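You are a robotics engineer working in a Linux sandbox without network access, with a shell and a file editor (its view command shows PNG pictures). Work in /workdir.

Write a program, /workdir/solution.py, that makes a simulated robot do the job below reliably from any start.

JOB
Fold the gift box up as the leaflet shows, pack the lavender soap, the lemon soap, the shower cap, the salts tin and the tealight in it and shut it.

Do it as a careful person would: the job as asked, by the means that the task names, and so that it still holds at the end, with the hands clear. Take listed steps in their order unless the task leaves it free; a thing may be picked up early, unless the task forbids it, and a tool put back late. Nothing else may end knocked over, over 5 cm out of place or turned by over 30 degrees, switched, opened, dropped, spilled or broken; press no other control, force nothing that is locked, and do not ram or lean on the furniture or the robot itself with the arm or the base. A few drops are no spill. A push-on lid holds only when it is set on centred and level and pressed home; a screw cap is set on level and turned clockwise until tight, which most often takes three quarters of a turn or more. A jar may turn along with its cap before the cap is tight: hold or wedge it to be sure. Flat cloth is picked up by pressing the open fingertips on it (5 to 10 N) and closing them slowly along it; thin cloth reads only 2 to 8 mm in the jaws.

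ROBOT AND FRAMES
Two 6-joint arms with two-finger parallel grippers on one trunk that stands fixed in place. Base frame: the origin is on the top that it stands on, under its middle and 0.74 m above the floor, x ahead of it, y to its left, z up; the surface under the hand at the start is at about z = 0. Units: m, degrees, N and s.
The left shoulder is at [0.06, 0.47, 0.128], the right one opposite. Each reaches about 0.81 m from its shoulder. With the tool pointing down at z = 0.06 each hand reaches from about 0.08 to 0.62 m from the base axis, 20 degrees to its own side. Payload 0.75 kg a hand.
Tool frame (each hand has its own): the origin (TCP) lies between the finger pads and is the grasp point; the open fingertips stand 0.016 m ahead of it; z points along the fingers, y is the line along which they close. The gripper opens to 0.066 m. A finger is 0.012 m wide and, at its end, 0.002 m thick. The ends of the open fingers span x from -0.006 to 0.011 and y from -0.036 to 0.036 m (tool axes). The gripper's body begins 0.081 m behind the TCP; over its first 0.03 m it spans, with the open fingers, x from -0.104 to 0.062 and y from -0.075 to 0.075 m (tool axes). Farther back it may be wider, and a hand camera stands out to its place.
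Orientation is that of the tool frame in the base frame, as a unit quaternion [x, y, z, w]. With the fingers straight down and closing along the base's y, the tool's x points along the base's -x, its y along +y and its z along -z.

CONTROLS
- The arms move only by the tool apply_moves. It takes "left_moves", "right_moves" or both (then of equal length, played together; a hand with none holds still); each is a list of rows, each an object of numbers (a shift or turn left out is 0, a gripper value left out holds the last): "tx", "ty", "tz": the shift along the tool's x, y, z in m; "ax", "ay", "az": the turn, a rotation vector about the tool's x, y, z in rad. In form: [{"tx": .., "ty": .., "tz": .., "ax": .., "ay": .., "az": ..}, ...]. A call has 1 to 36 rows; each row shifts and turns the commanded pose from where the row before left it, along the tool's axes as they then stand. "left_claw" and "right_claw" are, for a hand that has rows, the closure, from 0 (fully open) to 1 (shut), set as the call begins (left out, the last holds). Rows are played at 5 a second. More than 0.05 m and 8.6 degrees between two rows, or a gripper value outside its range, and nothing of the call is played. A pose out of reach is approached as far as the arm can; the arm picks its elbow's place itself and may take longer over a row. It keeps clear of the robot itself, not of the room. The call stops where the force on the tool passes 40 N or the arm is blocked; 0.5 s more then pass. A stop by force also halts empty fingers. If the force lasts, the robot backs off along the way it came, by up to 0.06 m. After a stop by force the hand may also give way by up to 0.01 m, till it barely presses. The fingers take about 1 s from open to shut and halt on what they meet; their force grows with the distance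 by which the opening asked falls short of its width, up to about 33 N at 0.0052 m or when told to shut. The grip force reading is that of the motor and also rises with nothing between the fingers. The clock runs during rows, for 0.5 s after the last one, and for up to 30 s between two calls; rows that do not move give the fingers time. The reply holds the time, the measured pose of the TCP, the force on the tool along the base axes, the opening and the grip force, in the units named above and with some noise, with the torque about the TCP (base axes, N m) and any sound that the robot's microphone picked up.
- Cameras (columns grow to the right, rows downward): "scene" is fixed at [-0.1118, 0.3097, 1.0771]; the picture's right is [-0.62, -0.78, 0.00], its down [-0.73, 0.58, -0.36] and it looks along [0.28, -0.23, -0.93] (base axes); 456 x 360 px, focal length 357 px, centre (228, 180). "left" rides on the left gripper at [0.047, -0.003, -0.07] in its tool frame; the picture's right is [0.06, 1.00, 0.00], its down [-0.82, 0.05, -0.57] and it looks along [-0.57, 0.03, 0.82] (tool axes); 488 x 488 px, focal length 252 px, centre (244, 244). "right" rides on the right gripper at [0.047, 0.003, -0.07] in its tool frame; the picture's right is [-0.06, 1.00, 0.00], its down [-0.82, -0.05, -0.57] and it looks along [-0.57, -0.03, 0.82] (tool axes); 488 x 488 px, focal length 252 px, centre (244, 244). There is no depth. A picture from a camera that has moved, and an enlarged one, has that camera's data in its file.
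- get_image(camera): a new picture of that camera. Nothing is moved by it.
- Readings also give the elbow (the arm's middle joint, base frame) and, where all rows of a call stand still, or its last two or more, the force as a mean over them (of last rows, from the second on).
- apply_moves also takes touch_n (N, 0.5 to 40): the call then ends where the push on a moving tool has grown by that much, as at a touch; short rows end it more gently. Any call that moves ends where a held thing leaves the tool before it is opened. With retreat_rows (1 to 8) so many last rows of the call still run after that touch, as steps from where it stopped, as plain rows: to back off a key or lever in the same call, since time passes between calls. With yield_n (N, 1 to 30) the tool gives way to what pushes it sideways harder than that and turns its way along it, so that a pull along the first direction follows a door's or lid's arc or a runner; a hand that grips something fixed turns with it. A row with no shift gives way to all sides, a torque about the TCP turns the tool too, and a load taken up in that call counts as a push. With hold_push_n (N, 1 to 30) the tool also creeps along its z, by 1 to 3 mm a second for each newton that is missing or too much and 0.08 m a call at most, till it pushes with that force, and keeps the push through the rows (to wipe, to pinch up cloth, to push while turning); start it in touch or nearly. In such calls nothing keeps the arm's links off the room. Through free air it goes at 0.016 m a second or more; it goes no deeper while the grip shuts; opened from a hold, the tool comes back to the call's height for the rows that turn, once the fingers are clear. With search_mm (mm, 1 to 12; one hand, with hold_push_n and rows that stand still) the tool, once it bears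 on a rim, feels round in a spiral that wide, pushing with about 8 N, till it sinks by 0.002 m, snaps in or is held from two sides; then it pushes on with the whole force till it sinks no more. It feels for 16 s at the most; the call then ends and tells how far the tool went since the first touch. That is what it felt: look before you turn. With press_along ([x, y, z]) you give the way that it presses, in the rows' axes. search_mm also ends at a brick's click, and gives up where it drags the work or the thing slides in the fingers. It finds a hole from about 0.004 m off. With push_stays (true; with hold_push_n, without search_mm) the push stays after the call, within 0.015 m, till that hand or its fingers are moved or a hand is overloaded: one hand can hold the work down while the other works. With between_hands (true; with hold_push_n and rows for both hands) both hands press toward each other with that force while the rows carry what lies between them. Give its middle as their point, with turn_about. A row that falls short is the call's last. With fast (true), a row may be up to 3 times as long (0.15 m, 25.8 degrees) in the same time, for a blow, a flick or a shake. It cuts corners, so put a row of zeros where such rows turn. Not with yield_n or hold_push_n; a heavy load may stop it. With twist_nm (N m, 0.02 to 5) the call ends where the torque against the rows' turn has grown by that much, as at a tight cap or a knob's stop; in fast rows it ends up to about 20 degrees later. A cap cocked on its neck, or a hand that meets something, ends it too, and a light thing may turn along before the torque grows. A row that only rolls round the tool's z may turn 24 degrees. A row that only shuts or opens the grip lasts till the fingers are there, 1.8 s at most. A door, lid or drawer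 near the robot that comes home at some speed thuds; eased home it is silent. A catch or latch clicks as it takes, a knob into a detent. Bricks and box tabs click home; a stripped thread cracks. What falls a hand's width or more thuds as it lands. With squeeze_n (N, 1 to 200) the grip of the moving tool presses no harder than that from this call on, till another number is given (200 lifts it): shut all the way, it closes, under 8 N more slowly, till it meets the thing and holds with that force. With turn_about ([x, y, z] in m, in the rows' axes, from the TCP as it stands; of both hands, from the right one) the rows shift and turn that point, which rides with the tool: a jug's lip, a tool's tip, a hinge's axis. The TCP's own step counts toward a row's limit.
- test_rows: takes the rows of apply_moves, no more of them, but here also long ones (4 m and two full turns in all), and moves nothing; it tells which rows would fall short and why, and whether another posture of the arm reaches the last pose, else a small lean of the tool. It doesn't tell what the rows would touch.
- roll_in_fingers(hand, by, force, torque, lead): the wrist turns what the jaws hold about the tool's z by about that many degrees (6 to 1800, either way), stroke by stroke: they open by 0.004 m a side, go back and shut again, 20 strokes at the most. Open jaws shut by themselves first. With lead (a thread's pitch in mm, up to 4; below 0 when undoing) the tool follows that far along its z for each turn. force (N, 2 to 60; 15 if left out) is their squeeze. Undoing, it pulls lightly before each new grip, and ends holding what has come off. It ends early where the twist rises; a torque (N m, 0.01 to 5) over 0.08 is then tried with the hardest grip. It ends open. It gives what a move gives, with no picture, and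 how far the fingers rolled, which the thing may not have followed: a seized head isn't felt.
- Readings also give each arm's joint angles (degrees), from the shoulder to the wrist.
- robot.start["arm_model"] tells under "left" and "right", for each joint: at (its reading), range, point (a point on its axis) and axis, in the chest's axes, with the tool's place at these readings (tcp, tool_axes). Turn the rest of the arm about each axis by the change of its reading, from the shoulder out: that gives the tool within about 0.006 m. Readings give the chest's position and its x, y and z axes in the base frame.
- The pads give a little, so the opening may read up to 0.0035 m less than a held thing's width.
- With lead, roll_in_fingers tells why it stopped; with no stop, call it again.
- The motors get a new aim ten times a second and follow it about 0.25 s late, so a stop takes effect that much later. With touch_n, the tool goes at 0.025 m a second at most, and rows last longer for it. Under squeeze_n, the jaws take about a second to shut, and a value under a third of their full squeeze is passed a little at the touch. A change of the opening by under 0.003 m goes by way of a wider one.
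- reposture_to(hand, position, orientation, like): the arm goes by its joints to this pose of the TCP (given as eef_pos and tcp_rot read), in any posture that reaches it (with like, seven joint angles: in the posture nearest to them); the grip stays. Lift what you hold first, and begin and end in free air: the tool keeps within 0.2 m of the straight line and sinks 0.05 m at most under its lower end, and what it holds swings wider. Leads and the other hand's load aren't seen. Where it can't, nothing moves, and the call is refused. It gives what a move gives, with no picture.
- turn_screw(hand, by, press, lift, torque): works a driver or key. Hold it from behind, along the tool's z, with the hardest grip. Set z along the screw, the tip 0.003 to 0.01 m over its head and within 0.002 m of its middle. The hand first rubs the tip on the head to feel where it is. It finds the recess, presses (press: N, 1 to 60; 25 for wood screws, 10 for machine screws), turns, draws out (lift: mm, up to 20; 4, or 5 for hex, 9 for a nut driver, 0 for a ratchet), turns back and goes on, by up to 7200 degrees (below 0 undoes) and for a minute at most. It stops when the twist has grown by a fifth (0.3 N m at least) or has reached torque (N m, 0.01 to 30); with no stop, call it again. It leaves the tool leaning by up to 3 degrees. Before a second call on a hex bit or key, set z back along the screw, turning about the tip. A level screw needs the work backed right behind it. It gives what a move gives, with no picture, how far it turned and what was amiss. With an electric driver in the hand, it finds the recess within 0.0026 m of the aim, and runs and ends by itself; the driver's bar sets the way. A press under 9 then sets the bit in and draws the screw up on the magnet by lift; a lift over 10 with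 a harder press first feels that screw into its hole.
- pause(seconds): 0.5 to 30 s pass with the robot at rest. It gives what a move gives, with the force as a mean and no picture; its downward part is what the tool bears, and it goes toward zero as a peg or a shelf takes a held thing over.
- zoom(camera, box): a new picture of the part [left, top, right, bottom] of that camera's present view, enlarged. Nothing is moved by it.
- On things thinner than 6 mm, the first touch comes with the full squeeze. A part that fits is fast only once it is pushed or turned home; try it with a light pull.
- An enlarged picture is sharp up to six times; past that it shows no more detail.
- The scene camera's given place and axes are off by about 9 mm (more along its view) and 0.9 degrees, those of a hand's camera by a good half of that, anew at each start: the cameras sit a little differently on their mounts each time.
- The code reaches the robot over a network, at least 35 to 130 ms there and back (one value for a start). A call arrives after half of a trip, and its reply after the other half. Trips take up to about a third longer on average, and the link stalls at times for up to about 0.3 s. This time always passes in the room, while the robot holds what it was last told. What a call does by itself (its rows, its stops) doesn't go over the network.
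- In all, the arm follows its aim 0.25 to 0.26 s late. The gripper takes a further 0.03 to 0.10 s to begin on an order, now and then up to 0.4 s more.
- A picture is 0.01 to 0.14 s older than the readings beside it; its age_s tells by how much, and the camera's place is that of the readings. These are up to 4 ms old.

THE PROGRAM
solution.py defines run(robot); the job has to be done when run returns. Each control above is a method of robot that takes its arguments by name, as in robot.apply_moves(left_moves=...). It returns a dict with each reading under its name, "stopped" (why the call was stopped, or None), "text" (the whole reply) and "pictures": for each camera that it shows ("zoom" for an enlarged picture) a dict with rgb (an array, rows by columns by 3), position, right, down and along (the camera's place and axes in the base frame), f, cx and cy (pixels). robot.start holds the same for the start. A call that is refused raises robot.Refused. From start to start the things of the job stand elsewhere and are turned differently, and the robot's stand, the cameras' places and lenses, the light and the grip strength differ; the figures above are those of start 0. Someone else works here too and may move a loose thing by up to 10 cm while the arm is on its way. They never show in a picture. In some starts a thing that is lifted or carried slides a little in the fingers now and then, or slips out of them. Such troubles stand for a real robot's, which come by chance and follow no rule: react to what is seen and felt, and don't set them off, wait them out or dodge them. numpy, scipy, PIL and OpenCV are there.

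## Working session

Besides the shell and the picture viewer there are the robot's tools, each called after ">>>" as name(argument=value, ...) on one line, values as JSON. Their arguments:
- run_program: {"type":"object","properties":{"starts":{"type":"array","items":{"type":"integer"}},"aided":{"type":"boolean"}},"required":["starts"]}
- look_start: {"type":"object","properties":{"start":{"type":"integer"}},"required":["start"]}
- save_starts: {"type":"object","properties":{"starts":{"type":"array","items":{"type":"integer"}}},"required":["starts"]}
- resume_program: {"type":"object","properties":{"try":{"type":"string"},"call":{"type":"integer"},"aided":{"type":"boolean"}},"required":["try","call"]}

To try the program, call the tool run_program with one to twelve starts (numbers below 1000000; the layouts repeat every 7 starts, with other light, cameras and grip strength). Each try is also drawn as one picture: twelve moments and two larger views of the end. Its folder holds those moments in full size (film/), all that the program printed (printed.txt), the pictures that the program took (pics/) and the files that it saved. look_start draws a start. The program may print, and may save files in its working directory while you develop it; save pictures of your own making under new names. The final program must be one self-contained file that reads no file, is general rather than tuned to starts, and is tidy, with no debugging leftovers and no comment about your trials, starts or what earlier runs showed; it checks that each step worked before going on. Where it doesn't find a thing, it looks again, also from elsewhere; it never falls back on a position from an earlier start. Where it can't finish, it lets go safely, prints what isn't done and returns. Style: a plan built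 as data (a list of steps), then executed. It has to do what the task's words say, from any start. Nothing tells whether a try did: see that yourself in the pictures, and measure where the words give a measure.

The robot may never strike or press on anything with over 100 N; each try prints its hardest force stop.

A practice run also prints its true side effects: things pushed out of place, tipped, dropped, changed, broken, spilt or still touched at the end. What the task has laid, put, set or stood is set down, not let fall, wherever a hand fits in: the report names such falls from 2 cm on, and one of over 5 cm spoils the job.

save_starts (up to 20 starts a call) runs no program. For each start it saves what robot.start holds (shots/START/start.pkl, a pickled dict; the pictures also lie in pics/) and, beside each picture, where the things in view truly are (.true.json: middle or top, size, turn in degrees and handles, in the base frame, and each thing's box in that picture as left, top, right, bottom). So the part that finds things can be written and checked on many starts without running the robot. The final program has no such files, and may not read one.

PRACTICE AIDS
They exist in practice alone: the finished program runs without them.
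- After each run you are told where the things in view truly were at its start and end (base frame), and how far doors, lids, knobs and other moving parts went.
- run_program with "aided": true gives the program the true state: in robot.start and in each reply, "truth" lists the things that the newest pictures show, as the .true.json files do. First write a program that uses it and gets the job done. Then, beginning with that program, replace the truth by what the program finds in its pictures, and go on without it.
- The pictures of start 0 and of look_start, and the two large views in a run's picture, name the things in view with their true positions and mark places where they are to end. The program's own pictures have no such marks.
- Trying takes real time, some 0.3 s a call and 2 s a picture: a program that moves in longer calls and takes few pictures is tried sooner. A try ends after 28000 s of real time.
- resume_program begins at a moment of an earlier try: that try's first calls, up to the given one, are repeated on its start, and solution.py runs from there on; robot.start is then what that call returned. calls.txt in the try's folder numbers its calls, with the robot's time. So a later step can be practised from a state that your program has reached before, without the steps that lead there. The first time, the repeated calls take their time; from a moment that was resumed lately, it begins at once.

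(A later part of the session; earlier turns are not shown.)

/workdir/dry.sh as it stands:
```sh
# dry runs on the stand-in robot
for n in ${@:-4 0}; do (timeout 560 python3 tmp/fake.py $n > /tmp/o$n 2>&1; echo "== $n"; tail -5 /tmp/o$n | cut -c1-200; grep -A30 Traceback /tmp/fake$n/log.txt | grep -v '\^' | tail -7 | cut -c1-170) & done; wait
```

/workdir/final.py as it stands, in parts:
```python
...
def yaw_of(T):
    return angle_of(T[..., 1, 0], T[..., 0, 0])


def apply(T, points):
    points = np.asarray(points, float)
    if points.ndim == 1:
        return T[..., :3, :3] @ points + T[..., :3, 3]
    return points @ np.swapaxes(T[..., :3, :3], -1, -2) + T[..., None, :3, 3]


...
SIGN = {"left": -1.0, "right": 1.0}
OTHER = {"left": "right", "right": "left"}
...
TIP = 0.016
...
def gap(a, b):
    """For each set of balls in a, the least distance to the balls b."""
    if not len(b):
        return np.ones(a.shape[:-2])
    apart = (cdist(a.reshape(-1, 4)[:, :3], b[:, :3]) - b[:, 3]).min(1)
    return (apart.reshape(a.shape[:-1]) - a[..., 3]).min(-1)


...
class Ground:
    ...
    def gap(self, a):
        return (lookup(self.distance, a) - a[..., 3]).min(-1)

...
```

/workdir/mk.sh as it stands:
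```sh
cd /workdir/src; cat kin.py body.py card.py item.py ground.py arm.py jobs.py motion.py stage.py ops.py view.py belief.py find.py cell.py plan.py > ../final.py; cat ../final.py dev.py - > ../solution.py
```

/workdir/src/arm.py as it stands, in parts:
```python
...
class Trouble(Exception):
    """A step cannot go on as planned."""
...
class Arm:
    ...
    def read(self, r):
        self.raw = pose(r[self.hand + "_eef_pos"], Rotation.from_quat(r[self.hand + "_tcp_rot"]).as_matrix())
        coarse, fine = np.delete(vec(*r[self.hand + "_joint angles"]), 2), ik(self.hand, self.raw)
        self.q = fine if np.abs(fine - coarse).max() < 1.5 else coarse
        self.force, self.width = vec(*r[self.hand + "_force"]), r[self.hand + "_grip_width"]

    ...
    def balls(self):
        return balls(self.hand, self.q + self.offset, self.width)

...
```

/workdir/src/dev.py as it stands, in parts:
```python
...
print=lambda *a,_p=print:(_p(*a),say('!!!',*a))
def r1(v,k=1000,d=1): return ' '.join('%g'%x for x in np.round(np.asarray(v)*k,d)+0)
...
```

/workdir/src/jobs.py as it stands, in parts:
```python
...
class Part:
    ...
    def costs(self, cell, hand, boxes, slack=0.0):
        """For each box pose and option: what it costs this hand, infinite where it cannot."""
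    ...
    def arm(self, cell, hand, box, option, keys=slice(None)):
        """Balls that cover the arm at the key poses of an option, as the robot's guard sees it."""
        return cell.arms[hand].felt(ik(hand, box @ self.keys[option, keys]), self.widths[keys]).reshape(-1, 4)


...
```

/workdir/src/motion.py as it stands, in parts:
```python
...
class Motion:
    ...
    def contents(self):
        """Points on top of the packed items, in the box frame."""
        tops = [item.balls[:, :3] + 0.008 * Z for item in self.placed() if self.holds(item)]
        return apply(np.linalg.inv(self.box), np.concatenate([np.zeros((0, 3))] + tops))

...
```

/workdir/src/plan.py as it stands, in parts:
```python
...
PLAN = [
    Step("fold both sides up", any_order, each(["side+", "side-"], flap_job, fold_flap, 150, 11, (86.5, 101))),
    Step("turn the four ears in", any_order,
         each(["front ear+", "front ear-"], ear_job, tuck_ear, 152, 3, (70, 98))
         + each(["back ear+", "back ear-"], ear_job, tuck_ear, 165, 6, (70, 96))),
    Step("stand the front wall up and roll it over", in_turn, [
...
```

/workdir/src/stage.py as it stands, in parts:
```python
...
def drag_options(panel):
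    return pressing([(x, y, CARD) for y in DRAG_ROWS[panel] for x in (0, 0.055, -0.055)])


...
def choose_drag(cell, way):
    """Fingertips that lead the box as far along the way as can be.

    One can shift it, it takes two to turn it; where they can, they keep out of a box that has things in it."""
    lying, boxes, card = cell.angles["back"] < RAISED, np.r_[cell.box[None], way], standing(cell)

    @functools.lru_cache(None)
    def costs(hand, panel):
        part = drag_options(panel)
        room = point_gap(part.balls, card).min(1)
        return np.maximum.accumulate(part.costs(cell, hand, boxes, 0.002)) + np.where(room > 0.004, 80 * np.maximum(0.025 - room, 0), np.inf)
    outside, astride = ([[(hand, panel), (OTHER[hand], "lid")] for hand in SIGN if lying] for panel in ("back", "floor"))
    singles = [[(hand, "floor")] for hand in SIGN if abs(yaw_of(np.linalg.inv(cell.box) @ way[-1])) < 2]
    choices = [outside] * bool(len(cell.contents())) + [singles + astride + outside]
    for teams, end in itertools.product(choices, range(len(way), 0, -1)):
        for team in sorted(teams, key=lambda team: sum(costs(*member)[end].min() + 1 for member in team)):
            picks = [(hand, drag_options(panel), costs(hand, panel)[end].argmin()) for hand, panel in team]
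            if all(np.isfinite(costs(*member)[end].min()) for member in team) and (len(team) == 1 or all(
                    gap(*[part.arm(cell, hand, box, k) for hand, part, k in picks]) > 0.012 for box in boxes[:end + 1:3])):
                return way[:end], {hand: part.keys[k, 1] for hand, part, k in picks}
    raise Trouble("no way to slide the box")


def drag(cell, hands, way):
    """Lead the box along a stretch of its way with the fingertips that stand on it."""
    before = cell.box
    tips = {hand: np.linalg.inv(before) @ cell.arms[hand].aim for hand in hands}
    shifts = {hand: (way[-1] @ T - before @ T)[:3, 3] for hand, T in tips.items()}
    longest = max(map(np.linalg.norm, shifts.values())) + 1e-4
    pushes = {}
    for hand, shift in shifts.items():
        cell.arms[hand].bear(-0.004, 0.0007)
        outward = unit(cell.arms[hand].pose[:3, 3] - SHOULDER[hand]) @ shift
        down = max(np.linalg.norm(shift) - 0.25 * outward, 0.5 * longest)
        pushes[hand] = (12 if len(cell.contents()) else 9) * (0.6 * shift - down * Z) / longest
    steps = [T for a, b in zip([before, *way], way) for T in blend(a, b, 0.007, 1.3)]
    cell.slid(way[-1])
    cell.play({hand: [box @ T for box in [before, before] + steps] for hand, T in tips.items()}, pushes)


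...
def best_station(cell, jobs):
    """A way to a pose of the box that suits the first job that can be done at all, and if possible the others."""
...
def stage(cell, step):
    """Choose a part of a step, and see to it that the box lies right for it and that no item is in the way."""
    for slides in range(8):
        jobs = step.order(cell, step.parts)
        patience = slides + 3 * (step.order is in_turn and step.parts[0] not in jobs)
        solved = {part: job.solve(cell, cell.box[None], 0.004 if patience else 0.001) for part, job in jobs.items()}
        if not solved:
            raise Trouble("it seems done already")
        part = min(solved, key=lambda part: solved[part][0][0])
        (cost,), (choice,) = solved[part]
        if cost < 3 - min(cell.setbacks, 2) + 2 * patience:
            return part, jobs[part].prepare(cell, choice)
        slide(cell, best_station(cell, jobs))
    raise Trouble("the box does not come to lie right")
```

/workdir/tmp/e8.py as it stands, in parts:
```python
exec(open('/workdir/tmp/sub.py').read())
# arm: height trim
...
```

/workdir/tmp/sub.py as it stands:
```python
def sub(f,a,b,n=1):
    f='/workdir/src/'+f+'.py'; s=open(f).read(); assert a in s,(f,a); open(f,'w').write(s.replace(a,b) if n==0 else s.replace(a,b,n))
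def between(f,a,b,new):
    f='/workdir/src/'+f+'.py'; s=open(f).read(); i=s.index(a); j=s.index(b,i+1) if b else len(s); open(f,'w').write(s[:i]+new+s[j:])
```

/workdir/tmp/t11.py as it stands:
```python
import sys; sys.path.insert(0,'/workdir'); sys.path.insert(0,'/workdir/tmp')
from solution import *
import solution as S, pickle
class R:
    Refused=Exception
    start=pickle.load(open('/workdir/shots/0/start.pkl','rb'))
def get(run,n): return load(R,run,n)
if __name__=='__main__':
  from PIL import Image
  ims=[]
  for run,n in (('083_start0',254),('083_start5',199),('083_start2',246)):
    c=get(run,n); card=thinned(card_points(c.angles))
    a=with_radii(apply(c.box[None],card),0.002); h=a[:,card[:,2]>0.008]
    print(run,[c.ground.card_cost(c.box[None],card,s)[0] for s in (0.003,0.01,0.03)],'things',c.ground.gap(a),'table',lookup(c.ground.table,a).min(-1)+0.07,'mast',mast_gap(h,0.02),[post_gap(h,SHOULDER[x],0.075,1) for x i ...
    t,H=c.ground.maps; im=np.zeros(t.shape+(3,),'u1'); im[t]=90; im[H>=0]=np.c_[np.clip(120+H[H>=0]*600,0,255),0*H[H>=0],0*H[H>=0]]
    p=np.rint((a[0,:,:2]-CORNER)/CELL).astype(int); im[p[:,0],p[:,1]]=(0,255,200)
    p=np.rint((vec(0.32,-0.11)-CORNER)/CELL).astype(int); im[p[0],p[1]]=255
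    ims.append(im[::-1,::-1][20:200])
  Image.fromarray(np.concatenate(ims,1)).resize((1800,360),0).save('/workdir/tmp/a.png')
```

```bash
cd /workdir; cat src/body.py src/arm.py src/motion.py
```

```text
# ---------------------------------------------------------------- clearance
FINGER = np.array([(0.002, 0.002, 0.011, 0.006), (0, 0.006, -0.004, 0.010), (-0.003, 0.011, -0.026, 0.016),
                   (-0.016, 0.016, -0.055, 0.016), (0.016, 0.016, -0.058, 0.016)])
PALM = np.array([(0, 0.045, -0.112, 0.034), (0, -0.045, -0.112, 0.034), (0, 0, -0.118, 0.04),
                 (-0.072, 0, -0.11, 0.035), (0.047, 0, -0.078, 0.02), (0, 0, -0.16, 0.042), (0, 0, -0.2, 0.045)])
FINGERS, HAND = 2 * len(FINGER), 2 * len(FINGER) + len(PALM)
MAST_FOOT, MAST_LEAN = vec(0.033, 0, 0), vec(-0.33, 0, 1)
PLINTHS = [((0, 0), 0.055)] + [(SHOULDER[hand][:2], 0.11) for hand in SIGN]


def with_radii(centres, radii):
    return np.concatenate([centres, np.broadcast_to(np.reshape(radii, (-1, 1)), centres.shape[:-1] + (1,))], -1)


def hand_balls(T, width):
    """Balls (x, y, z, radius) that cover a hand: the fingers first, then the palm."""
    local = np.r_[FINGER, FINGER * (1, -1, 1, 1), PALM]
    spread = np.r_[[Y] * len(FINGER), [-Y] * len(FINGER), 0 * PALM[:, :3]] * np.asarray(width)[..., None, None] / 2
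    return with_radii(apply(T, local[:, :3] + spread), local[:, 3])


def balls(hand, q, width):
    """Balls that cover a whole arm."""
    points, _, T = chain(hand, q)
    shoulder, elbow, wrist = (points[..., None, k, :] for k in (1, 2, 3))
    return np.concatenate([hand_balls(T, width),
                           with_radii(wrist + np.linspace(0.2, 1, 5)[:, None] * (elbow - wrist), 0.042),
                           with_radii(elbow + np.linspace(0.25, 0.75, 3)[:, None] * (shoulder - elbow), 0.05)], -2)


def gap(a, b):
    """For each set of balls in a, the least distance to the balls b."""
    if not len(b):
        return np.ones(a.shape[:-2])
    apart = (cdist(a.reshape(-1, 4)[:, :3], b[:, :3]) - b[:, 3]).min(1)
    return (apart.reshape(a.shape[:-1]) - a[..., 3]).min(-1)


def point_gap(a, points):
    """For each set of balls, the least distance to some points, up to 5 cm."""
    if not len(points):
        return np.ones(a.shape[:-2])
    return (np.minimum(cKDTree(points).query(a[..., :3], distance_upper_bound=0.1)[0], 0.1) - a[..., 3]).min(-1)


def post_gap(a, xy, radius, top):
    """For each set of balls, the least distance to an upright cylinder."""
    out, up = np.hypot(a[..., 0] - xy[0], a[..., 1] - xy[1]) - radius, a[..., 2] - top
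    return (np.where((out > 0) & (up > 0), np.hypot(out, up), np.maximum(out, up)) - a[..., 3]).min(-1)


def mast_gap(a, radius):
    """For each set of balls, the least distance to the leaning mast of the scene camera."""
    off = a[..., :3] - MAST_FOOT - a[..., 2:3] * MAST_LEAN
    return (np.hypot(0.95 * off[..., 0], off[..., 1]) - radius - a[..., 3]).min(-1)


def table_gap(a):
    return (a[..., 2] - a[..., 3]).min(-1)


def joint_room(q):
    """Room left to the joint limits (a degree counts as 2 mm), and till the wrist is over the shoulder."""
    wrist = 0.06 * cos(q[..., 1]) + 0.3 * sin(q[..., 1]) + 0.3 * sin(q[..., 1] + q[..., 2])
    return np.minimum(0.002 * np.minimum(q - LOW, HIGH - q).min(-1), wrist - 0.07)


def own_gap(hand, q, a):
    """Room left to the joint limits, the arm's base and the mast."""
    base = SHOULDER[hand][:2]
    return np.min([joint_room(q), mast_gap(a, 0.029), post_gap(a, (0, 0), 0.06, 0.068),
                   post_gap(a[..., :HAND, :], base, 0.12, 0.082), post_gap(a[..., :HAND, :], base, 0.08, 0.18)], 0)


# ---------------------------------------------------------------- the arms
ROW = ("tx", "ty", "tz", "ax", "ay", "az")


class Trouble(Exception):
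    """A step cannot go on as planned."""


class Moved(Trouble):
    """A thing no longer lies where a move was planned for."""


class Short(Trouble):
    """An arm did not reach a pose."""


class Arm:
    """One arm: turns true tool poses into rows, allowing for joint offsets, sag and friction."""

    def __init__(self, hand, reading):
        self.hand = hand
        self.offset, self.bias, self.push = np.zeros(6), np.zeros(6), np.zeros(3)
        self.rise, self.sag = 0.0, 0.0
        self.read(reading)
        self.command, self.goal = self.raw, self.q

    def read(self, r):
        self.raw = pose(r[self.hand + "_eef_pos"], Rotation.from_quat(r[self.hand + "_tcp_rot"]).as_matrix())
        coarse, fine = np.delete(vec(*r[self.hand + "_joint angles"]), 2), ik(self.hand, self.raw)
        self.q = fine if np.abs(fine - coarse).max() < 1.5 else coarse
        self.force, self.width = vec(*r[self.hand + "_force"]), r[self.hand + "_grip_width"]

    @property
    def pose(self):
        return fk(self.hand, self.q + self.offset)

    @property
    def aim(self):
        return fk(self.hand, self.goal + self.offset)

    @property
    def balls(self):
        return balls(self.hand, self.q + self.offset, self.width)

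    def felt(self, q, width):
        """Balls that cover the arm where the robot's own guard, which goes by the readings, takes it to be."""
        return balls(self.hand, q - self.offset, width)

    def lag(self, q, way):
        """Where the joints come to rest relative to their command when they arrive moving that way."""
        points, axes, T = chain(self.hand, q)
        masses = ((0.8, 0.2 * points[1] + 0.8 * points[2]), (0.8, (points[2] + points[3]) / 2),
                  (0.9, points[3] + T[:3, :3] @ vec(-0.02, 0, 0.09)))
        load = sum(axes[1] @ np.cross(c - points[1], -9.8 * m * Z) for m, c in masses)
        friction = vec(0.17, 0.6 + 0.08 * load, 0.55, 0.15, 0.3, 0.22)
        return self.bias + vec(0, 0.2 * load - 0.5, 0, 0, 0, 0) - way * friction

    def eased(self, path):
        """The path with its last stretch slowed down, so that the soft joints do not swing past its end."""
        a, b = ik(self.hand, ([self.aim] + path)[-2]), ik(self.hand, path[-1])
        if np.abs(b - a)[:3].max() < 1.2:
            return path
        return path[:-1] + [fk(self.hand, a + share * (b - a)) for share in (0.55, 0.85)] + path[-1:]

    def rows(self, path, push):
        """For each pose of the path, and two more to settle, the rows that lead there; push is a force to exert."""
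        q, commands, way = self.q, [], np.zeros(6)
        self.push, before = push, self.push
        for k, T in enumerate(path):
            new = ik(self.hand, T) - self.offset
            way = np.clip((new - q) / 0.12, -1, 1) if np.abs(new - q).max() > 1e-6 else way
            q = new
            points, axes, _ = chain(self.hand, q)
            force = push if k else (push + before) / 2
            give = np.cross(axes, T[:3, 3] - points) @ force / STIFFNESS
            commands.append(fk(self.hand, q + give - self.lag(q, way)))
        give = np.cross(axes, T[:3, 3] - points) @ push / STIFFNESS
        commands += [fk(self.hand, q + give - self.lag(q, share * way)) for share in (1, 0.4)]
        self.goal = q
        groups = []
        for command in commands:
            groups.append([])
            for T in blend(self.command, raised(command, self.rise + self.sag), 0.048, 8.3):
                step = np.linalg.inv(self.command) @ T
                groups[-1].append(dict(zip(ROW, map(float, np.r_[step[:3, 3], logm(step[:3, :3])]))))
                self.command = T
        return groups

    def trim(self):
        """Make up for the height by which the hand, standing on nothing firm, has missed its aim."""
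        self.sag = np.clip(self.sag + self.rise - (self.pose - self.aim)[2, 3], -0.012, 0.008)

    def bear(self, least=0.0, deeper=0.0):
        """The fingertips stand on something firm: take the height at which they do for the one they were sent to."""
        points, axes, T = chain(self.hand, self.q)
        give = (np.cross(axes, T[:3, 3] - points)[:, 2] ** 2 @ np.radians(1 / STIFFNESS)) * max(self.force[2] - 20, 0)
        self.rise = np.clip((self.pose - self.aim)[2, 3] + min(give, 0.002) - deeper, least, 0.005)

    def learn(self):
        """After a move through free air: take in how far the arm fell short."""
        miss = self.q - self.goal
        if np.abs(miss).max() > 2.5:
            self.command = fk(self.hand, self.q - self.lag(self.q, 0))
        else:
            self.bias += 0.5 * np.clip(miss, -1, 1)

    def halt(self):
        self.command, self.goal, self.push = self.raw, self.q, np.zeros(3)


# ---------------------------------------------------------------- moving both arms
REST = vec(0, -25, 105, 0, 95, 0)


class Motion:
    """The robot's arms, among the things that are believed to be on the table."""

    def __init__(self, robot):
        self.robot, self.reply, self.clicks = robot, robot.start, 0
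        self.caution, self.setbacks = 0.0, 0
        self.arms = {hand: Arm(hand, robot.start) for hand in SIGN}
        self.box, self.angles, self.items, self.ground = np.eye(4), dict.fromkeys(NAMES, 0.0), {}, None
        self.chance = np.random.default_rng(0)

    def take(self, reply):
        self.reply = reply
        self.clicks += reply["text"].count("click")
        for arm in self.arms.values():
            arm.read(reply)

    def play(self, paths, push=None, claw=None, carrying=False, **limits):
        """Lead hands along their paths together; push gives forces (N) and claw the jaws' openings (m)."""
        paths = {hand: self.arms[hand].eased(list(path)) for hand, path in paths.items()}
        length = max(len(path) for path in paths.values())
        groups = {hand: self.arms[hand].rows(path + [path[-1]] * (length - len(path)), (push or {}).get(hand, NONE))
                  for hand, path in paths.items()}
        rows = {hand: [] for hand in paths}
        for step in zip(*groups.values()):
            for hand, group in zip(groups, step):
                rows[hand] += group + [{}] * (max(map(len, step)) - len(group))
        claws = {hand + "_claw": float(np.clip(1 - width / OPEN, 0, 1)) for hand, width in (claw or {}).items()}
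        for k in range(0, max(map(len, rows.values())), 36):
            moves = {hand + "_moves": rows[hand][k:k + 36] for hand in rows}
            self.take(self.robot.apply_moves(**moves, **claws, **limits))
            if "out of reach" in self.reply["text"]:
                for hand in paths:
                    self.arms[hand].halt()
                self.caution = min(self.caution + 0.004, 0.012)
                raise Short("a pose was out of reach")
            if self.reply["stopped"]:
                pushing = {hand: (arm.aim, arm.push) for hand, arm in self.arms.items() if arm.push.any()}
                for arm in self.arms.values():
                    arm.halt()
                if "left the tool" not in self.reply["stopped"] or carrying:
                    raise Trouble(self.reply["stopped"])
                ends = {hand: [T] for hand, (T, _) in pushing.items()} | {hand: paths[hand][-1:] for hand in paths}
                return self.play(ends, {hand: force for hand, (_, force) in pushing.items()}, claw, True)

    def go(self, hand, goal, step=0.03, push=NONE, **limits):
        self.play({hand: blend(self.arms[hand].aim, goal, step)}, {hand: push}, **limits)

    def jaws(self, hand, width, rows=3, **limits):
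        self.play({hand: [self.arms[hand].aim] * rows}, None, {hand: width}, **limits)

    def wait(self, seconds):
        self.take(self.robot.pause(seconds=seconds))

    def poise(self, goals, height=0.009, **limits):
        """Bring hands down to just above their goals, where it shows by how much each arm runs high or low."""
        self.play({hand: blend(self.arms[hand].aim, raised(T, height), 0.015) for hand, T in goals.items()}, **limits)
        for hand in goals:
            self.arms[hand].trim()

    def press(self, goals):
        """Set fingertips down on something firm, lightly at first."""
        self.poise(goals)
        for force, least in ((3, 0), (12, -0.003)):
            self.play({hand: blend(self.arms[hand].aim, T, 0.005) for hand, T in goals.items()}, dict.fromkeys(goals, -force * Z))
            for hand in goals:
                self.arms[hand].bear(least)

    def let_up(self):
        """Lift the hands that press on the card."""
        paths = {hand: blend(arm.aim, raised(arm.aim, 0.035), 0.018) for hand, arm in self.arms.items() if arm.push.any()}
        if paths:
            self.play(paths)

    def leeway(self, hand, q, width, other=False):
        """Room left till the robot's own guard stops an arm; if asked, also for coming near the other arm."""
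        arm, partner = self.arms[hand], self.arms[OTHER[hand]]
        a = arm.felt(q, width)
        room = own_gap(hand, q - arm.offset, a)
        if other:
            room = np.minimum(room, gap(a, balls(partner.hand, partner.q, partner.width)) - 0.008)
        return room - self.caution

    def back_off(self):
        """After a stop: lift the hands that are down among the things, aslant where the robot itself is in the way."""
        for hand, arm in self.arms.items():
            goals = pose(0.07 * Z + np.r_[[NONE], 0.04 * turn(2, np.arange(0, 360, 45)) @ X]) @ arm.aim
            room = np.minimum(self.leeway(hand, ik(hand, goals), arm.width, True), 0)
            for goal in goals[np.argsort(-room, kind="stable")[:3]] if arm.pose[2, 3] < 0.13 else []:
                with contextlib.suppress(Trouble):
                    self.go(hand, goal, 0.015)
                    break

    def placed(self):
        return [item for item in self.items.values() if item.pose is not None]

    def item_balls(self, without=None):
        return np.concatenate([np.zeros((0, 4))] + [item.balls for item in self.placed() if item is not without])

    def holds(self, item):
        """Whether an item lies within the walls."""
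        x, y, z = apply(np.linalg.inv(self.box), item.pose[:3, 3])
        return self.angles["front"] > 80 and abs(x) < HX - 0.012 and abs(y) < HY - 0.015 and z < 0.03

    def contents(self):
        """Points on top of the packed items, in the box frame."""
        tops = [item.balls[:, :3] + 0.008 * Z for item in self.placed() if self.holds(item)]
        return apply(np.linalg.inv(self.box), np.concatenate([np.zeros((0, 3))] + tops))

    def route(self, hand, goal, width, load):
        """A path through free air, or None: straight up, across by the joints, and straight down."""
        arm, other = self.arms[hand], self.arms[OTHER[hand]].balls
        items, card = self.item_balls(load), apply(self.box, card_points(self.angles))
        carried = np.zeros((0, 4)) if load is None else vec((0.014, 0, 0.004, 0.026), (-0.014, 0, 0.004, 0.026))

        def room(q, skip=0):
            a = balls(hand, q, width)
            b = np.concatenate([with_radii(apply(fk(hand, q), carried[:, :3]), carried[:, 3]), a], 1)
            b = b[:, skip and skip + len(carried):]
            return np.min([self.leeway(hand, q, width, True), gap(a, other) - 0.012, self.ground.gap(b) - 0.004,
                           gap(b, items) - 0.005, point_gap(b, card) - 0.008, table_gap(b) - 0.005], 0)

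        def ladder(T):
            """Joint angles on the way straight up from a pose, as far as that way is clear."""
            q = ik(hand, np.array([raised(T, h) for h in np.arange(0, 0.3, 0.02)]))
            clear = np.array([room(q, FINGERS), point_gap(balls(hand, q, width)[:, :FINGERS], card)])
            return q[:np.argmax(np.r_[(clear < np.minimum(clear[:, :1], 0) - 0.004).any(0), True])]

        def across(a, b):
            n = max(len(blend(fk(hand, a), fk(hand, b), 0.042, 7.2)), int(np.abs(b - a).max() / 7.2) + 1)
            return a + (b - a) * np.arange(1, n + 1)[:, None] / n

        if gap(balls(hand, ik(hand, goal), width), other) < 0.008:
            return None
        up, down = ladder(arm.aim), ladder(goal)
        least = min(0, room(up[:1], FINGERS)[0], room(down[:1], FINGERS)[0]) - 0.003
        ends = list(itertools.product(np.flatnonzero(room(up) > least), np.flatnonzero(room(down) > least)))
        ends.sort(key=lambda e: e[0] + e[1] + 0.5 * abs(e[0] - e[1]))
        tries = [(end, 0) for end in ends[:40:2] + ends[40::9]]
        tries += [(ends[self.chance.integers(len(ends))], 6 + k / 12) for k in range(300 if ends else 0)]
        path = None
        for (i, j), spread in tries:
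            via = (up[i] + down[j]) / 2 + spread * self.chance.normal(size=6) * (1, 1, 1, 0.5, 1, 1)
            via[1] -= spread / 2
            middle = np.r_[across(up[i], via), across(via, down[j])] if spread else across(up[i], down[j])
            stops = np.r_[up[i:i + 1], middle]
            clear = room(np.r_[middle, (stops[1:] + stops[:-1]) / 2]).min()
            if clear > (least if path is None else min(least + 0.002, 0)):
                least, path = clear, list(fk(hand, np.r_[up[i:0:-2][::-1], middle, down[:j][::2][::-1]][:-1])) + [goal]
            if least > 0:
                break
        return path

    def travel(self, hand, goal, claw=None, load=None, spare=2):
        """Go to a pose through free air; the other arm makes way if it has to."""
        arm, other = self.arms[hand], OTHER[hand]
        width, arm.rise, arm.sag = max(arm.width, claw or 0), 0.0, 0.0
        path = self.route(hand, goal, width, load)
        try:
            if path is None and np.abs(self.arms[other].goal - REST).max() > 8:
                away = self.route(other, fk(other, REST), self.arms[other].width, None)
                if away:
                    self.play({other: away})
                    path = self.route(hand, goal, width, load)
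            if path is None:
                raise Trouble("no free way for the %s hand" % hand)
            self.play({hand: path}, None, None if claw is None else {hand: claw}, load is not None)
            arm.learn()
        except Short:
            if not spare:
                raise
            self.travel(hand, goal, claw, load, spare - 1)

    def bring(self, goals):
        """Bring hands to their poses, each with its opening; the one whose place is free goes first."""
        self.let_up()
        order = sorted(goals, key=lambda h: gap(balls(h, ik(h, goals[h][0]), OPEN), self.arms[OTHER[h]].balls) < 0.02)
        for hand in order * 2:
            if not close_to(self.arms[hand].aim, goals[hand][0], 0.003, 1):
                self.travel(hand, *goals[hand])

    def rest(self):
        self.bring({hand: (fk(hand, REST), None) for hand in SIGN})
```

```bash
cd /workdir; cat src/ops.py; cat tmp/sub.py; cat sum.sh
```

```text
# ---------------------------------------------------------------- folding
class Team:
    """One hand works on the card while the other pins it; poses and forces are given in the box frame."""

    def __init__(self, cell, hand, work, hold):
        self.cell, self.hand, self.holder, self.work, self.hold = cell, hand, OTHER[hand], work, hold

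    def engage(self, width):
        cell, box = self.cell, self.cell.box
        cell.bring({self.hand: (box @ raised(self.work.keys[0], 0.035), width),
                    self.holder: (box @ raised(self.hold.keys[0], 0.035), 0)})
        cell.confirm(self.hand, box)

    def pin(self):
        self.cell.press({self.holder: self.cell.box @ self.hold.keys[0]})

    def lead(self, path, push=NONE, brace=None, claw=None, **limits):
        cell, R = self.cell, self.cell.box[:3, :3]
        paths, pushes = {self.hand: [cell.box @ T for T in path]}, {self.hand: R @ push}
        if brace is not None:
            paths[self.holder], pushes[self.holder] = [cell.arms[self.holder].aim], R @ brace - (12 + 1.5 * np.linalg.norm(brace)) * Z
        cell.play(paths, pushes, None if claw is None else {self.hand: claw}, **limits)
        if brace is not None:
            cell.arms[self.holder].bear(-0.003)

    def guide(self, path, push=NONE, work=None):
        """Lead the helping hand, and with it the working one if that has a path too."""
        paths = {hand: [self.cell.box @ T for T in way] for hand, way in ((self.holder, path), (self.hand, work)) if way}
        self.cell.play(paths, {self.holder: self.cell.box[:3, :3] @ push})

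    def place(self):
        return np.linalg.inv(self.cell.box) @ self.cell.arms[self.hand].pose

    def insist(self, goal, push=NONE):
        """Hold a pose against the card's resistance: what the soft arm falls short is added to its aim."""
        more = NONE
        for _ in range(2):
            short = (goal - self.place())[:3, 3]
            if np.linalg.norm(short) > 0.0025:
                more = unit(more + short) * min(np.linalg.norm(more + short), 0.012)
                self.lead([pose(more) @ goal] * 2, push)

    def touch(self, goal, deeper=0.0):
        """Set a fingertip lightly on the table."""
        self.cell.poise({self.hand: self.cell.box @ goal}, 0.006)
        self.lead([raised(goal, height) for height in (0.003, 0.001, 0)], -3 * Z)
        self.cell.arms[self.hand].bear(-0.003, deeper)

    def sink(self):
        """Where the card holds the soft arm up, aim lower by that much."""
        arm = self.cell.arms[self.hand]
        for _ in range(2):
            if abs((arm.pose - arm.aim)[2, 3]) > 0.002:
                arm.trim()
                self.cell.play({self.hand: [arm.aim] * 2})

    @contextlib.contextmanager
    def pinching(self, force):
        self.cell.jaws(self.hand, 0, squeeze_n=force)
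        try:
            yield
        finally:
            self.cell.jaws(self.hand, NARROW)

    def look(self, **expected):
        self.cell.expect(**expected)
        self.cell.look(self.hand)

    def look_on(self, **expected):
        """Look with the helping hand, whose fingers open for that."""
        self.cell.expect(**expected)
        self.cell.jaws(self.holder, OPEN, 4)
        self.cell.look(self.holder)
        self.cell.jaws(self.holder, 0, 4)


def steps(step, *stops):
    """Values on the way through some stops, without the first, at most a step apart."""
    return [value for a, b in zip(stops, stops[1:])
            for value in np.linspace(a, b, int(np.abs(np.subtract(b, a)).sum() / step) + 2)[1:]]


def meet_edge(team, lever, force, tilt):
    """Let the outer fingertip glide over the table up to a flap's cut edge; if it rides up on the card, press it down more."""
    arm, rim = team.cell.arms[team.hand], functools.partial(lever.rim, 0, tilt=tilt)
    weight = 2 + 3 * np.clip(digging(team.hand, arm.q, -team.cell.box[:3, :3] @ lever.out), 0, 0.7)
    for deeper in (0, 0.002, 0.004):
        team.lead([rim(0.008, 0.016)])
        team.touch(rim(0.008), deeper)
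        away, low = (team.place()[:3, 3] - rim()[:3, 3]) @ lever.out, arm.pose[2, 3]
        team.lead([rim(share * away) for share in (1, 1, 0.75, 0.5, 0.25, 0)], -7 * lever.out - (weight + 1.5) * Z, 4 * lever.out)
        if arm.pose[2, 3] < low + 0.0018:
            break
    team.lead([rim()], -force * lever.out - weight * Z)


def nudge(team, lever, force, tilt):
    """Lift a flat flap a little by friction on its cut edge; its crease then keeps it just off the table."""
    arm, rim = team.cell.arms[team.hand], functools.partial(lever.rim, 0, tilt=tilt)
    meet_edge(team, lever, force, tilt)
    low = arm.pose[2, 3]
    for height in (0.003, 0.004, 0.005, 0.0065):
        team.lead([rim(0, height)], -force * lever.out)
        if arm.pose[2, 3] - low > 0.002:
            break
    team.lead([rim(0, height)], -0.4 * force * lever.out)
    team.lead([rim(more, height) for more in (0.004, 0.011)])


def scuff(team, lever, hinges, top=40):
    """Open a flat flap so far that it stays open by enough for a fingertip to fit under it."""
    cell = team.cell
    for force, tilt in ((7, 5), (8, 7.5), (6, 6)):
        nudge(team, lever, force, tilt)
        meet_edge(team, lever, 10, tilt)
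        team.lead([lever.rim(a, tilt=12) for a in top * vec(0.12, 0.3, 0.5, 0.75, 1, 1, 1, 1, 1)], -9 * lever.out)
        felt = cell.arms[team.hand].force @ cell.box[:3, :3] @ lever.out > 2.5 or close_to(team.place(), lever.rim(top, tilt=12), 0.006, 90)
        team.look(**{name: (felt * top / len(hinges), 20) for name in hinges})
        lifted = sum(cell.angles[name] for name in hinges) > 22
        team.lead([lever.rim(top, 0.012, tilt=12), lever.rim(25, 0.014)], brace=NONE)
        if lifted:
            return
    raise Trouble("the flap does not come up")


def bite(team, lever):
    """Get the outer fingertip under a flap that stands a little open."""
    team.lead([lever.rim(0, more, height) for more, height in ((0.011, 0.008), (0.007, 0.002), (0.002, 0.001), (-0.004, 0.001))],
              -3 * lever.out, NONE, OPEN)


def fold_flap(team, fold):
    """Fold a flap over far enough that it springs back to where it is wanted."""
    cell, lever, name = team.cell, team.work.lever, fold.name
    top = fold.top + 6 * (45 < cell.angles[name] < fold.rest[name][0])
    team.pin()
    if cell.angles[name] < 45:
        if cell.angles[name] < 6:
            scuff(team, lever, [name])
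        bite(team, lever)
        team.lead([lever.face(a, OPEN) for a in (13, 26, 39, 52, 65)], -3 * lever.out)
    else:
        team.lead([lever.face(a, OPEN) for a in (30, 42, 54, 65)], -2 * lever.out, NONE)
    if np.linalg.norm(cell.arms[team.hand].force) > 15 and not close_to(team.place(), lever.face(65, OPEN), 0.007, 90):
        team.lead([lever.face(a, OPEN) for a in (50, 35, 20)] + [lever.rim(25, 0.014)])
        raise Trouble("something holds the flap down")
    team.lead([lever.face(65, width) for width in np.linspace(OPEN, NARROW, 4)[1:]], -2 * lever.out, claw=NARROW)
    team.lead([lever.face(a) for a in np.linspace(65, top, 9)[1:]], -2 * lever.out)
    team.insist(lever.face(top), -2 * lever.out)
    cell.wait(fold.dwell)
    back = min(fold.rest[name][0] - 3, 80)
    team.lead([lever.face(a) for a in np.linspace(top, back, 6)[1:]] + [raised(lever.face(back - 10), 0.035)])
    team.look(**{name: (np.mean(fold.rest[name]), 15)}, **{ear: (-20, 15) for ear in HINGES if PANELS[ear][0] == name})


def tuck_ear(team, fold):
    """Take an ear by its upper edge and turn it in far enough that it springs back to square."""
    cell, roll, name = team.cell, team.work.roll, fold.name
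    start, side = cell.angles[name], cell.angles["side" + name[-1]]
    grip, taken, top = ear_pose(name, start, roll, side), max(start, EAR_START), fold.top if start < 90 else 70
    team.pin()
    team.lead(blend(team.place(), raised(grip, 0.035)) + [raised(grip, height) for height in (0.024, 0.012, 0)]
              + [ear_pose(name, a, roll, side) for a in steps(10, start, taken)])
    with team.pinching(200):
        if cell.arms[team.hand].width < 0.001:
            raise Trouble("the ear is not in the fingers")
        team.lead([ear_pose(name, a, roll) for a in steps(8, taken, top)])
        cell.wait(fold.dwell)
        team.lead([ear_pose(name, a, roll) for a in steps(8, top, 88)])
    team.lead([raised(ear_pose(name, 88, roll), height) for height in (0.02, 0.04)])
    team.look(**{name: (87, 12)})


def stand_front(team, fold):
    """Stand the front wall up, with the fingerpad for a ramp, and break the first crease of the wall top."""
    cell, edge, wall = team.cell, team.work.lever, team.work.wall
    team.pin()
    if cell.angles["front"] < 25:
        scuff(team, edge, ["inner", "top"], 36)
        team.lead(wall.through(OPEN, (124, 16, 15), (120, 14, 25)))
        team.touch(*wall.through(OPEN, (120, 0, 25)))
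        team.lead(wall.through(OPEN, (118, 0, 25), (113, 0, 25), (106, 0.5, 25)), -1.5 * wall.out - Z)
        team.lead(wall.through(OPEN, (103, 15, 25), (97, 28, 25), (88, 42, 25), (74, 55, 25)), -2 * wall.out)
    else:
        team.lead(wall.through(OPEN, (125, 90, 25), (118, 65, 25), (100, 48, 25), (86, 48, 25), (74, 55, 25)))
    team.lead(wall.through(OPEN, (55, 64, 24), (36, 72, 21), (18, 77, 18), (1, 78, 15)), -wall.out)
    path, push = wall.through(OPEN, (-7, 77, 15), (-14, 74, 15), (-20, 68, 15), (-23, 60, 15), (-24, 53, 15)), -3 * wall.out - 2 * Z
    team.lead(path, push, 3 * wall.out)
    team.insist(path[-1], push)
    cell.wait(fold.dwell)
    team.lead(wall.through(OPEN, (-20, 68, 15), (0, 80, 15), (30, 85, 15), (60, 105, 15), (95, 108, 20)), brace=NONE)
    team.look(front=(50, 15), top=(48, 6), inner=(8, 8))


def roll_front(team, fold):
    """With one finger outside the front wall, lead the inner wall over with the other, and pinch its tabs home."""
    cell, wall = team.cell, team.work.wall
    team.pin()
    team.lead(wall.through(0.056, (115, 75, 32), (112, 50, 32), (100, 40, 32)))
    team.lead(wall.through(0.056, (85, 39, 32), (70, 38, 32), (56, 37, 32), (43, 35, 32)), brace=NONE)
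    team.lead(wall.through(0.056, (32, 34, 32), (21, 33, 32), (11, 33, 32), (2, 33, 32)))
    team.lead(wall.through(0.046, (2, 37, 28), (2, 40, 25)), claw=0.046)
    team.lead(wall.through(0.04, (2, 41, 20), (2, 41, 12), (2, 41, 5)), claw=0.04)
    team.lead(wall.through(0.035, (2, 34, 0)), claw=0.035)
    team.lead(wall.through(0.03, (2, 26, 0), (2, 18, 0), (2, 8, 0)), claw=0.03)
    team.lead(wall.through(0.018, (2, 8, 0)), claw=0.018)
    clicks = cell.clicks
    team.lead(wall.through(0, *[(-2, 8, 0)] * 4), claw=0, squeeze_n=200)
    for _ in range(6):
        if cell.clicks >= clicks + 2:
            break
        team.lead(wall.through(0, *[(-2, 8, tilt) for tilt in (4, 8, 4, 0, -4, -8, -4, 0) * 2]))
    team.lead(wall.through(0, *[(-2, 9, 0)] * 3), claw=NARROW)
    team.lead(wall.through(0, (-2, 30, 0), (-2, 55, 0), (-2, 80, 0)))
    if cell.clicks > clicks:
        team.look(front=(89, 3), top=(81, 3), inner=(99, 3))
    else:
        team.look(front=(60, 18), top=(48, 6), inner=(70, 25))


def crease_back(team, fold):
    """Lift the lid by a wing, so that it is the back wall's crease that bends, and let it down again."""
    cell, way = team.cell, team.work.way
    start, top = (cell.angles["back"], cell.angles["lid"]), fold.top + 10 * min(cell.setbacks, 2) * (cell.angles["back"] > 3)
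    team.pin()
    team.lead([raised(wing_pose(way, *start), height) for height in (0.035, 0.024, 0.012, 0)])
    with team.pinching(20):
        team.lead([wing_pose(way, *pair) for pair in steps(6.5, start, (top, 0))], brace=NONE)
        cell.wait(fold.dwell)
        team.lead([wing_pose(way, back, 0) for back in steps(7, top, 25)])
    team.lead([pose(vec(0, -0.2, 1) * height) @ wing_pose(way, 25, 0) for height in (0.02, 0.04, 0.06)])
    team.look(back=(20, 10), lid=(start[1] / 2, 3 + abs(start[1])))


def raise_lid(team, fold):
    """Swing back wall and lid over to set their creases; the other hand holds the box down, then keeps it from sliding."""
    cell, way, guard = team.cell, team.work.way, team.hold.way
    start, lid = (cell.angles["back"], cell.angles["lid"]), np.clip(cell.angles["lid"], 0, 15)

    def swing(*pairs):
        return [lid_pose(way, *pair) for pair in steps(7, *pairs)]
    approach = (0.048, 0.02), (0.044, 0), (0.04, -0.018), (0.02, -0.018), (0.004, -0.016), (0, -0.008), (0, 0)
    team.pin()
    team.lead([pose((0, *shift)) @ lid_pose(way, *start) for shift in approach], brace=NONE)
    team.lead(swing(start, (90, lid), (90, 15)))
    team.guide([pose((0, -0.025, 0.055)) @ team.hold.keys[0], raised(stop_pose(guard, 0.012), 0.035)])
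    team.look_on(back=(85, 10), lid=(20, 10))
    if cell.angles["back"] < 65:
        raise Trouble("the back wall has not come up")
    team.guide([raised(stop_pose(guard, 0.012), 0.018), stop_pose(guard, 0.012), stop_pose(guard)])
    team.lead(swing((90, 15), (90, fold.top)))
    cell.wait(fold.dwell)
    team.lead(swing((90, fold.top), (36, 22)) + [pose((0, 0.02, 0.01)) @ lid_pose(way, 36, 22)])
    team.guide([stop_pose(guard, 0.012), raised(stop_pose(guard, 0.012), 0.035)])
    team.look_on(back=(46, 10), lid=(33, 10))


def steer_flap(team, start, top):
    """One hand brings the lid down and backs the box, while the other bends the flap in past the front wall."""
    cell, way, guard = team.cell, team.work.way, team.hold.way
    team.guide([raised(stop_pose(guard, 0.012), 0.018), stop_pose(guard, 0.012), stop_pose(guard)])
    team.lead([pose(shift * Y) @ hook_pose(way, *start) for shift in (0.03, 0.015, 0)]
              + [hook_pose(way, *pair) for pair in steps(9, start, (90, 65))])
    team.sink()
    team.guide([stop_pose(guard, 0.035), raised(stop_pose(guard, 0.045), 0.045), raised(stop_pose(guard, 0.04), 0.1)])
    team.look_on(back=(89, 3), lid=(65, 6))
    lid, flap = cell.angles["lid"], cell.angles["flap"]

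    def hooked(*angles):
        return [hook_pose(way, 90, a + 65 - lid) for a in angles]
    team.guide([flap_pose(guard, lid, flap, off) for off in (0.02, 0.01, 0.004, 0)])
    for pairs in steps(8, (lid, flap), (lid + 2, top)), steps(3, (lid + 2, top), (80, top)):
        team.guide([flap_pose(guard, *pair) for pair in pairs], 2 * Y, hooked(*[a for a, _ in pairs]))
        team.sink()
    team.guide([pose((0, *shift)) @ flap_pose(guard, 80, top) for shift in ((-0.001, 0), (-0.005, 0.002), (-0.012, 0.01))],
               work=hooked(82, 84, 85))


def tuck_lid(team, fold):
    """Get the flap in behind the front wall, unless it is there already, and press the lid home."""
    cell, way, guard = team.cell, team.work.way, team.hold.way
    home = press_pose(guard, on_lid(guard, 90, 90, 0.15))
    if cell.angles["lid"] < 78:
        steer_flap(team, (cell.angles["back"], cell.angles["lid"]), fold.top)
    else:
        team.lead([pose(shift * Y) @ hook_pose(way, 90, 82) for shift in (0.03, 0.015, 0)])
    team.guide([pose((0, -0.035, 0.05)) @ home, raised(home, 0.05)])
    team.guide([raised(home, height) for height in (0.035, 0.025, 0.015, 0.007, 0)], -(4 + 4 * min(cell.setbacks, 2)) * Z)
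    team.lead([pose(vec(0, 0.6, 1) * height) @ hook_pose(way, 90, 87) for height in (0.01, 0.03, 0.06)])
    cell.wait(fold.dwell)
    team.guide([pose(vec(0, -0.8, 1) * height) @ home for height in (0.004, 0.02, 0.05, 0.09)])
    cell.jaws(team.holder, OPEN, 4)
    if cell.shows_contents(team.holder):
        cell.expect(back=(60, 10), lid=(52, 10), flap=(55, 20))
        raise Trouble("the lid has sprung open")
    team.look_on(back=(88, 3), lid=(92, 6), flap=(87, 3))
def sub(f,a,b,n=1):
    f='/workdir/src/'+f+'.py'; s=open(f).read(); assert a in s,(f,a); open(f,'w').write(s.replace(a,b) if n==0 else s.replace(a,b,n))
def between(f,a,b,new):
    f='/workdir/src/'+f+'.py'; s=open(f).read(); i=s.index(a); j=s.index(b,i+1) if b else len(s); open(f,'w').write(s[:i]+new+s[j:])
# summary of the newest run (or run $1)
r=${1:-$(ls runs | tail -1 | cut -d_ -f1)}
for d in runs/${r}_*; do echo "== $d $(grep PART $d/log.txt | tail -1 | cut -d' ' -f2-7) slides $(grep -c SLIDE $d/log.txt) grasps $(grep -c GRASP $d/log.txt) search $(grep -c SEARCH $d/log.txt)"
grep -e RESULT -e '!!!' $d/log.txt | sed 's/RESULT //;s/~[0-9.]*//;s/ OK//;s/ear/e/' | cut -c1-110 | uniq -c | sed 's/^ *1 //;s/^ *//' | tr '\n' '|'; echo; done
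```

```bash
cd /workdir; cat > tmp/e9.py <<'E'
exec(open('/workdir/tmp/sub.py').read())
between('stage','    outside, astride = (','def drag(cell','''
    def offers(team, end):
        """The team's best options (cost, picks), without those in which its hands would be in each other's way."""
        tables = [costs(*member)[end] + 1 for member in team]
        best = [np.argsort(table)[:120] for table in tables]
        total = sum(np.ix_(*[table[k] for table, k in zip(tables, best)]))
        if len(team) > 1:
            a, b = (drag_options(panel).balls[k, 1] for (_, panel), k in zip(team, best))
            total[np.array([gap(b, one) for one in a]) < 0.016] = np.inf
        return [(total[at], [(hand, drag_options(panel), k[i]) for (hand, panel), k, i in zip(team, best, at)])
                for at in zip(*np.unravel_index(np.argsort(total, None)[:12], total.shape)) if np.isfinite(total[at])]
    outside, astride = ([[(hand, panel), (OTHER[hand], "lid")] for hand in SIGN if lying] for panel in ("back", "floor"))
    singles = [[(hand, "floor")] for hand in SIGN if abs(yaw_of(np.linalg.inv(cell.box) @ way[-1])) < 2]
    choices = [outside] * bool(len(cell.contents())) + [singles + astride + outside]
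    for teams, end in itertools.product(choices, range(len(way), 0, -1)):
        for _, picks in sorted((offer for team in teams for offer in offers(team, end)), key=lambda offer: offer[0]):
            if len(picks) == 1 or all(gap(*[part.arm(cell, hand, box, k) for hand, part, k in picks]) > 0.012 for box in boxes[:end + 1:3]):
                return way[:end], {hand: part.keys[k, 1] for hand, part, k in picks}
    raise Trouble("no way to slide the box")


''')
sub('stage','patience = slides + 3 *','patience = slides + max(cell.setbacks - 4, 0) + 3 *')
E
python3 tmp/e9.py; sh mk.sh </dev/null; cat > tmp/t20.py <<'E'
exec(open('tmp/t11.py').read().split('if __name__')[0])
c=get('../../tmp/fake2',545)
step=PLAN[-1]
jobs=step.order(c,step.parts)
way=best_station(c,jobs)
t=time.time(); w,tips=choose_drag(c,way); print(time.time()-t,len(w),len(way))
for h,T in tips.items(): print(h,r1(apply(T,TIP*Z)),np.round(T[:3,0],1),np.round(T[:3,2],1))
E
python3 tmp/t20.py
```

```text
0.7039053440093994 4 4
left 0 122 3.6 [-1.  0.  0.] [ 0.   0.3 -1. ]
right 0 270 3 [-1.  0.  0.] [ 0.  0. -1.]
```

```bash
cd /workdir; sh dry.sh 4 2; grep -c '!!!' /tmp/fake2/log.txt /tmp/fake4/log.txt; grep '!!!' /tmp/fake2/log.txt /tmp/fake4/log.txt
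```

```text
== 4
The box is folded, packed and shut.
ok sim 992 cpu 67.6
== 2
The box is folded, packed and shut.
ok sim 1164 cpu 126.8
/tmp/fake2/log.txt:1
/tmp/fake4/log.txt:1
/tmp/fake2/log.txt:!!! The box is folded, packed and shut.
/tmp/fake4/log.txt:!!! The box is folded, packed and shut.
```

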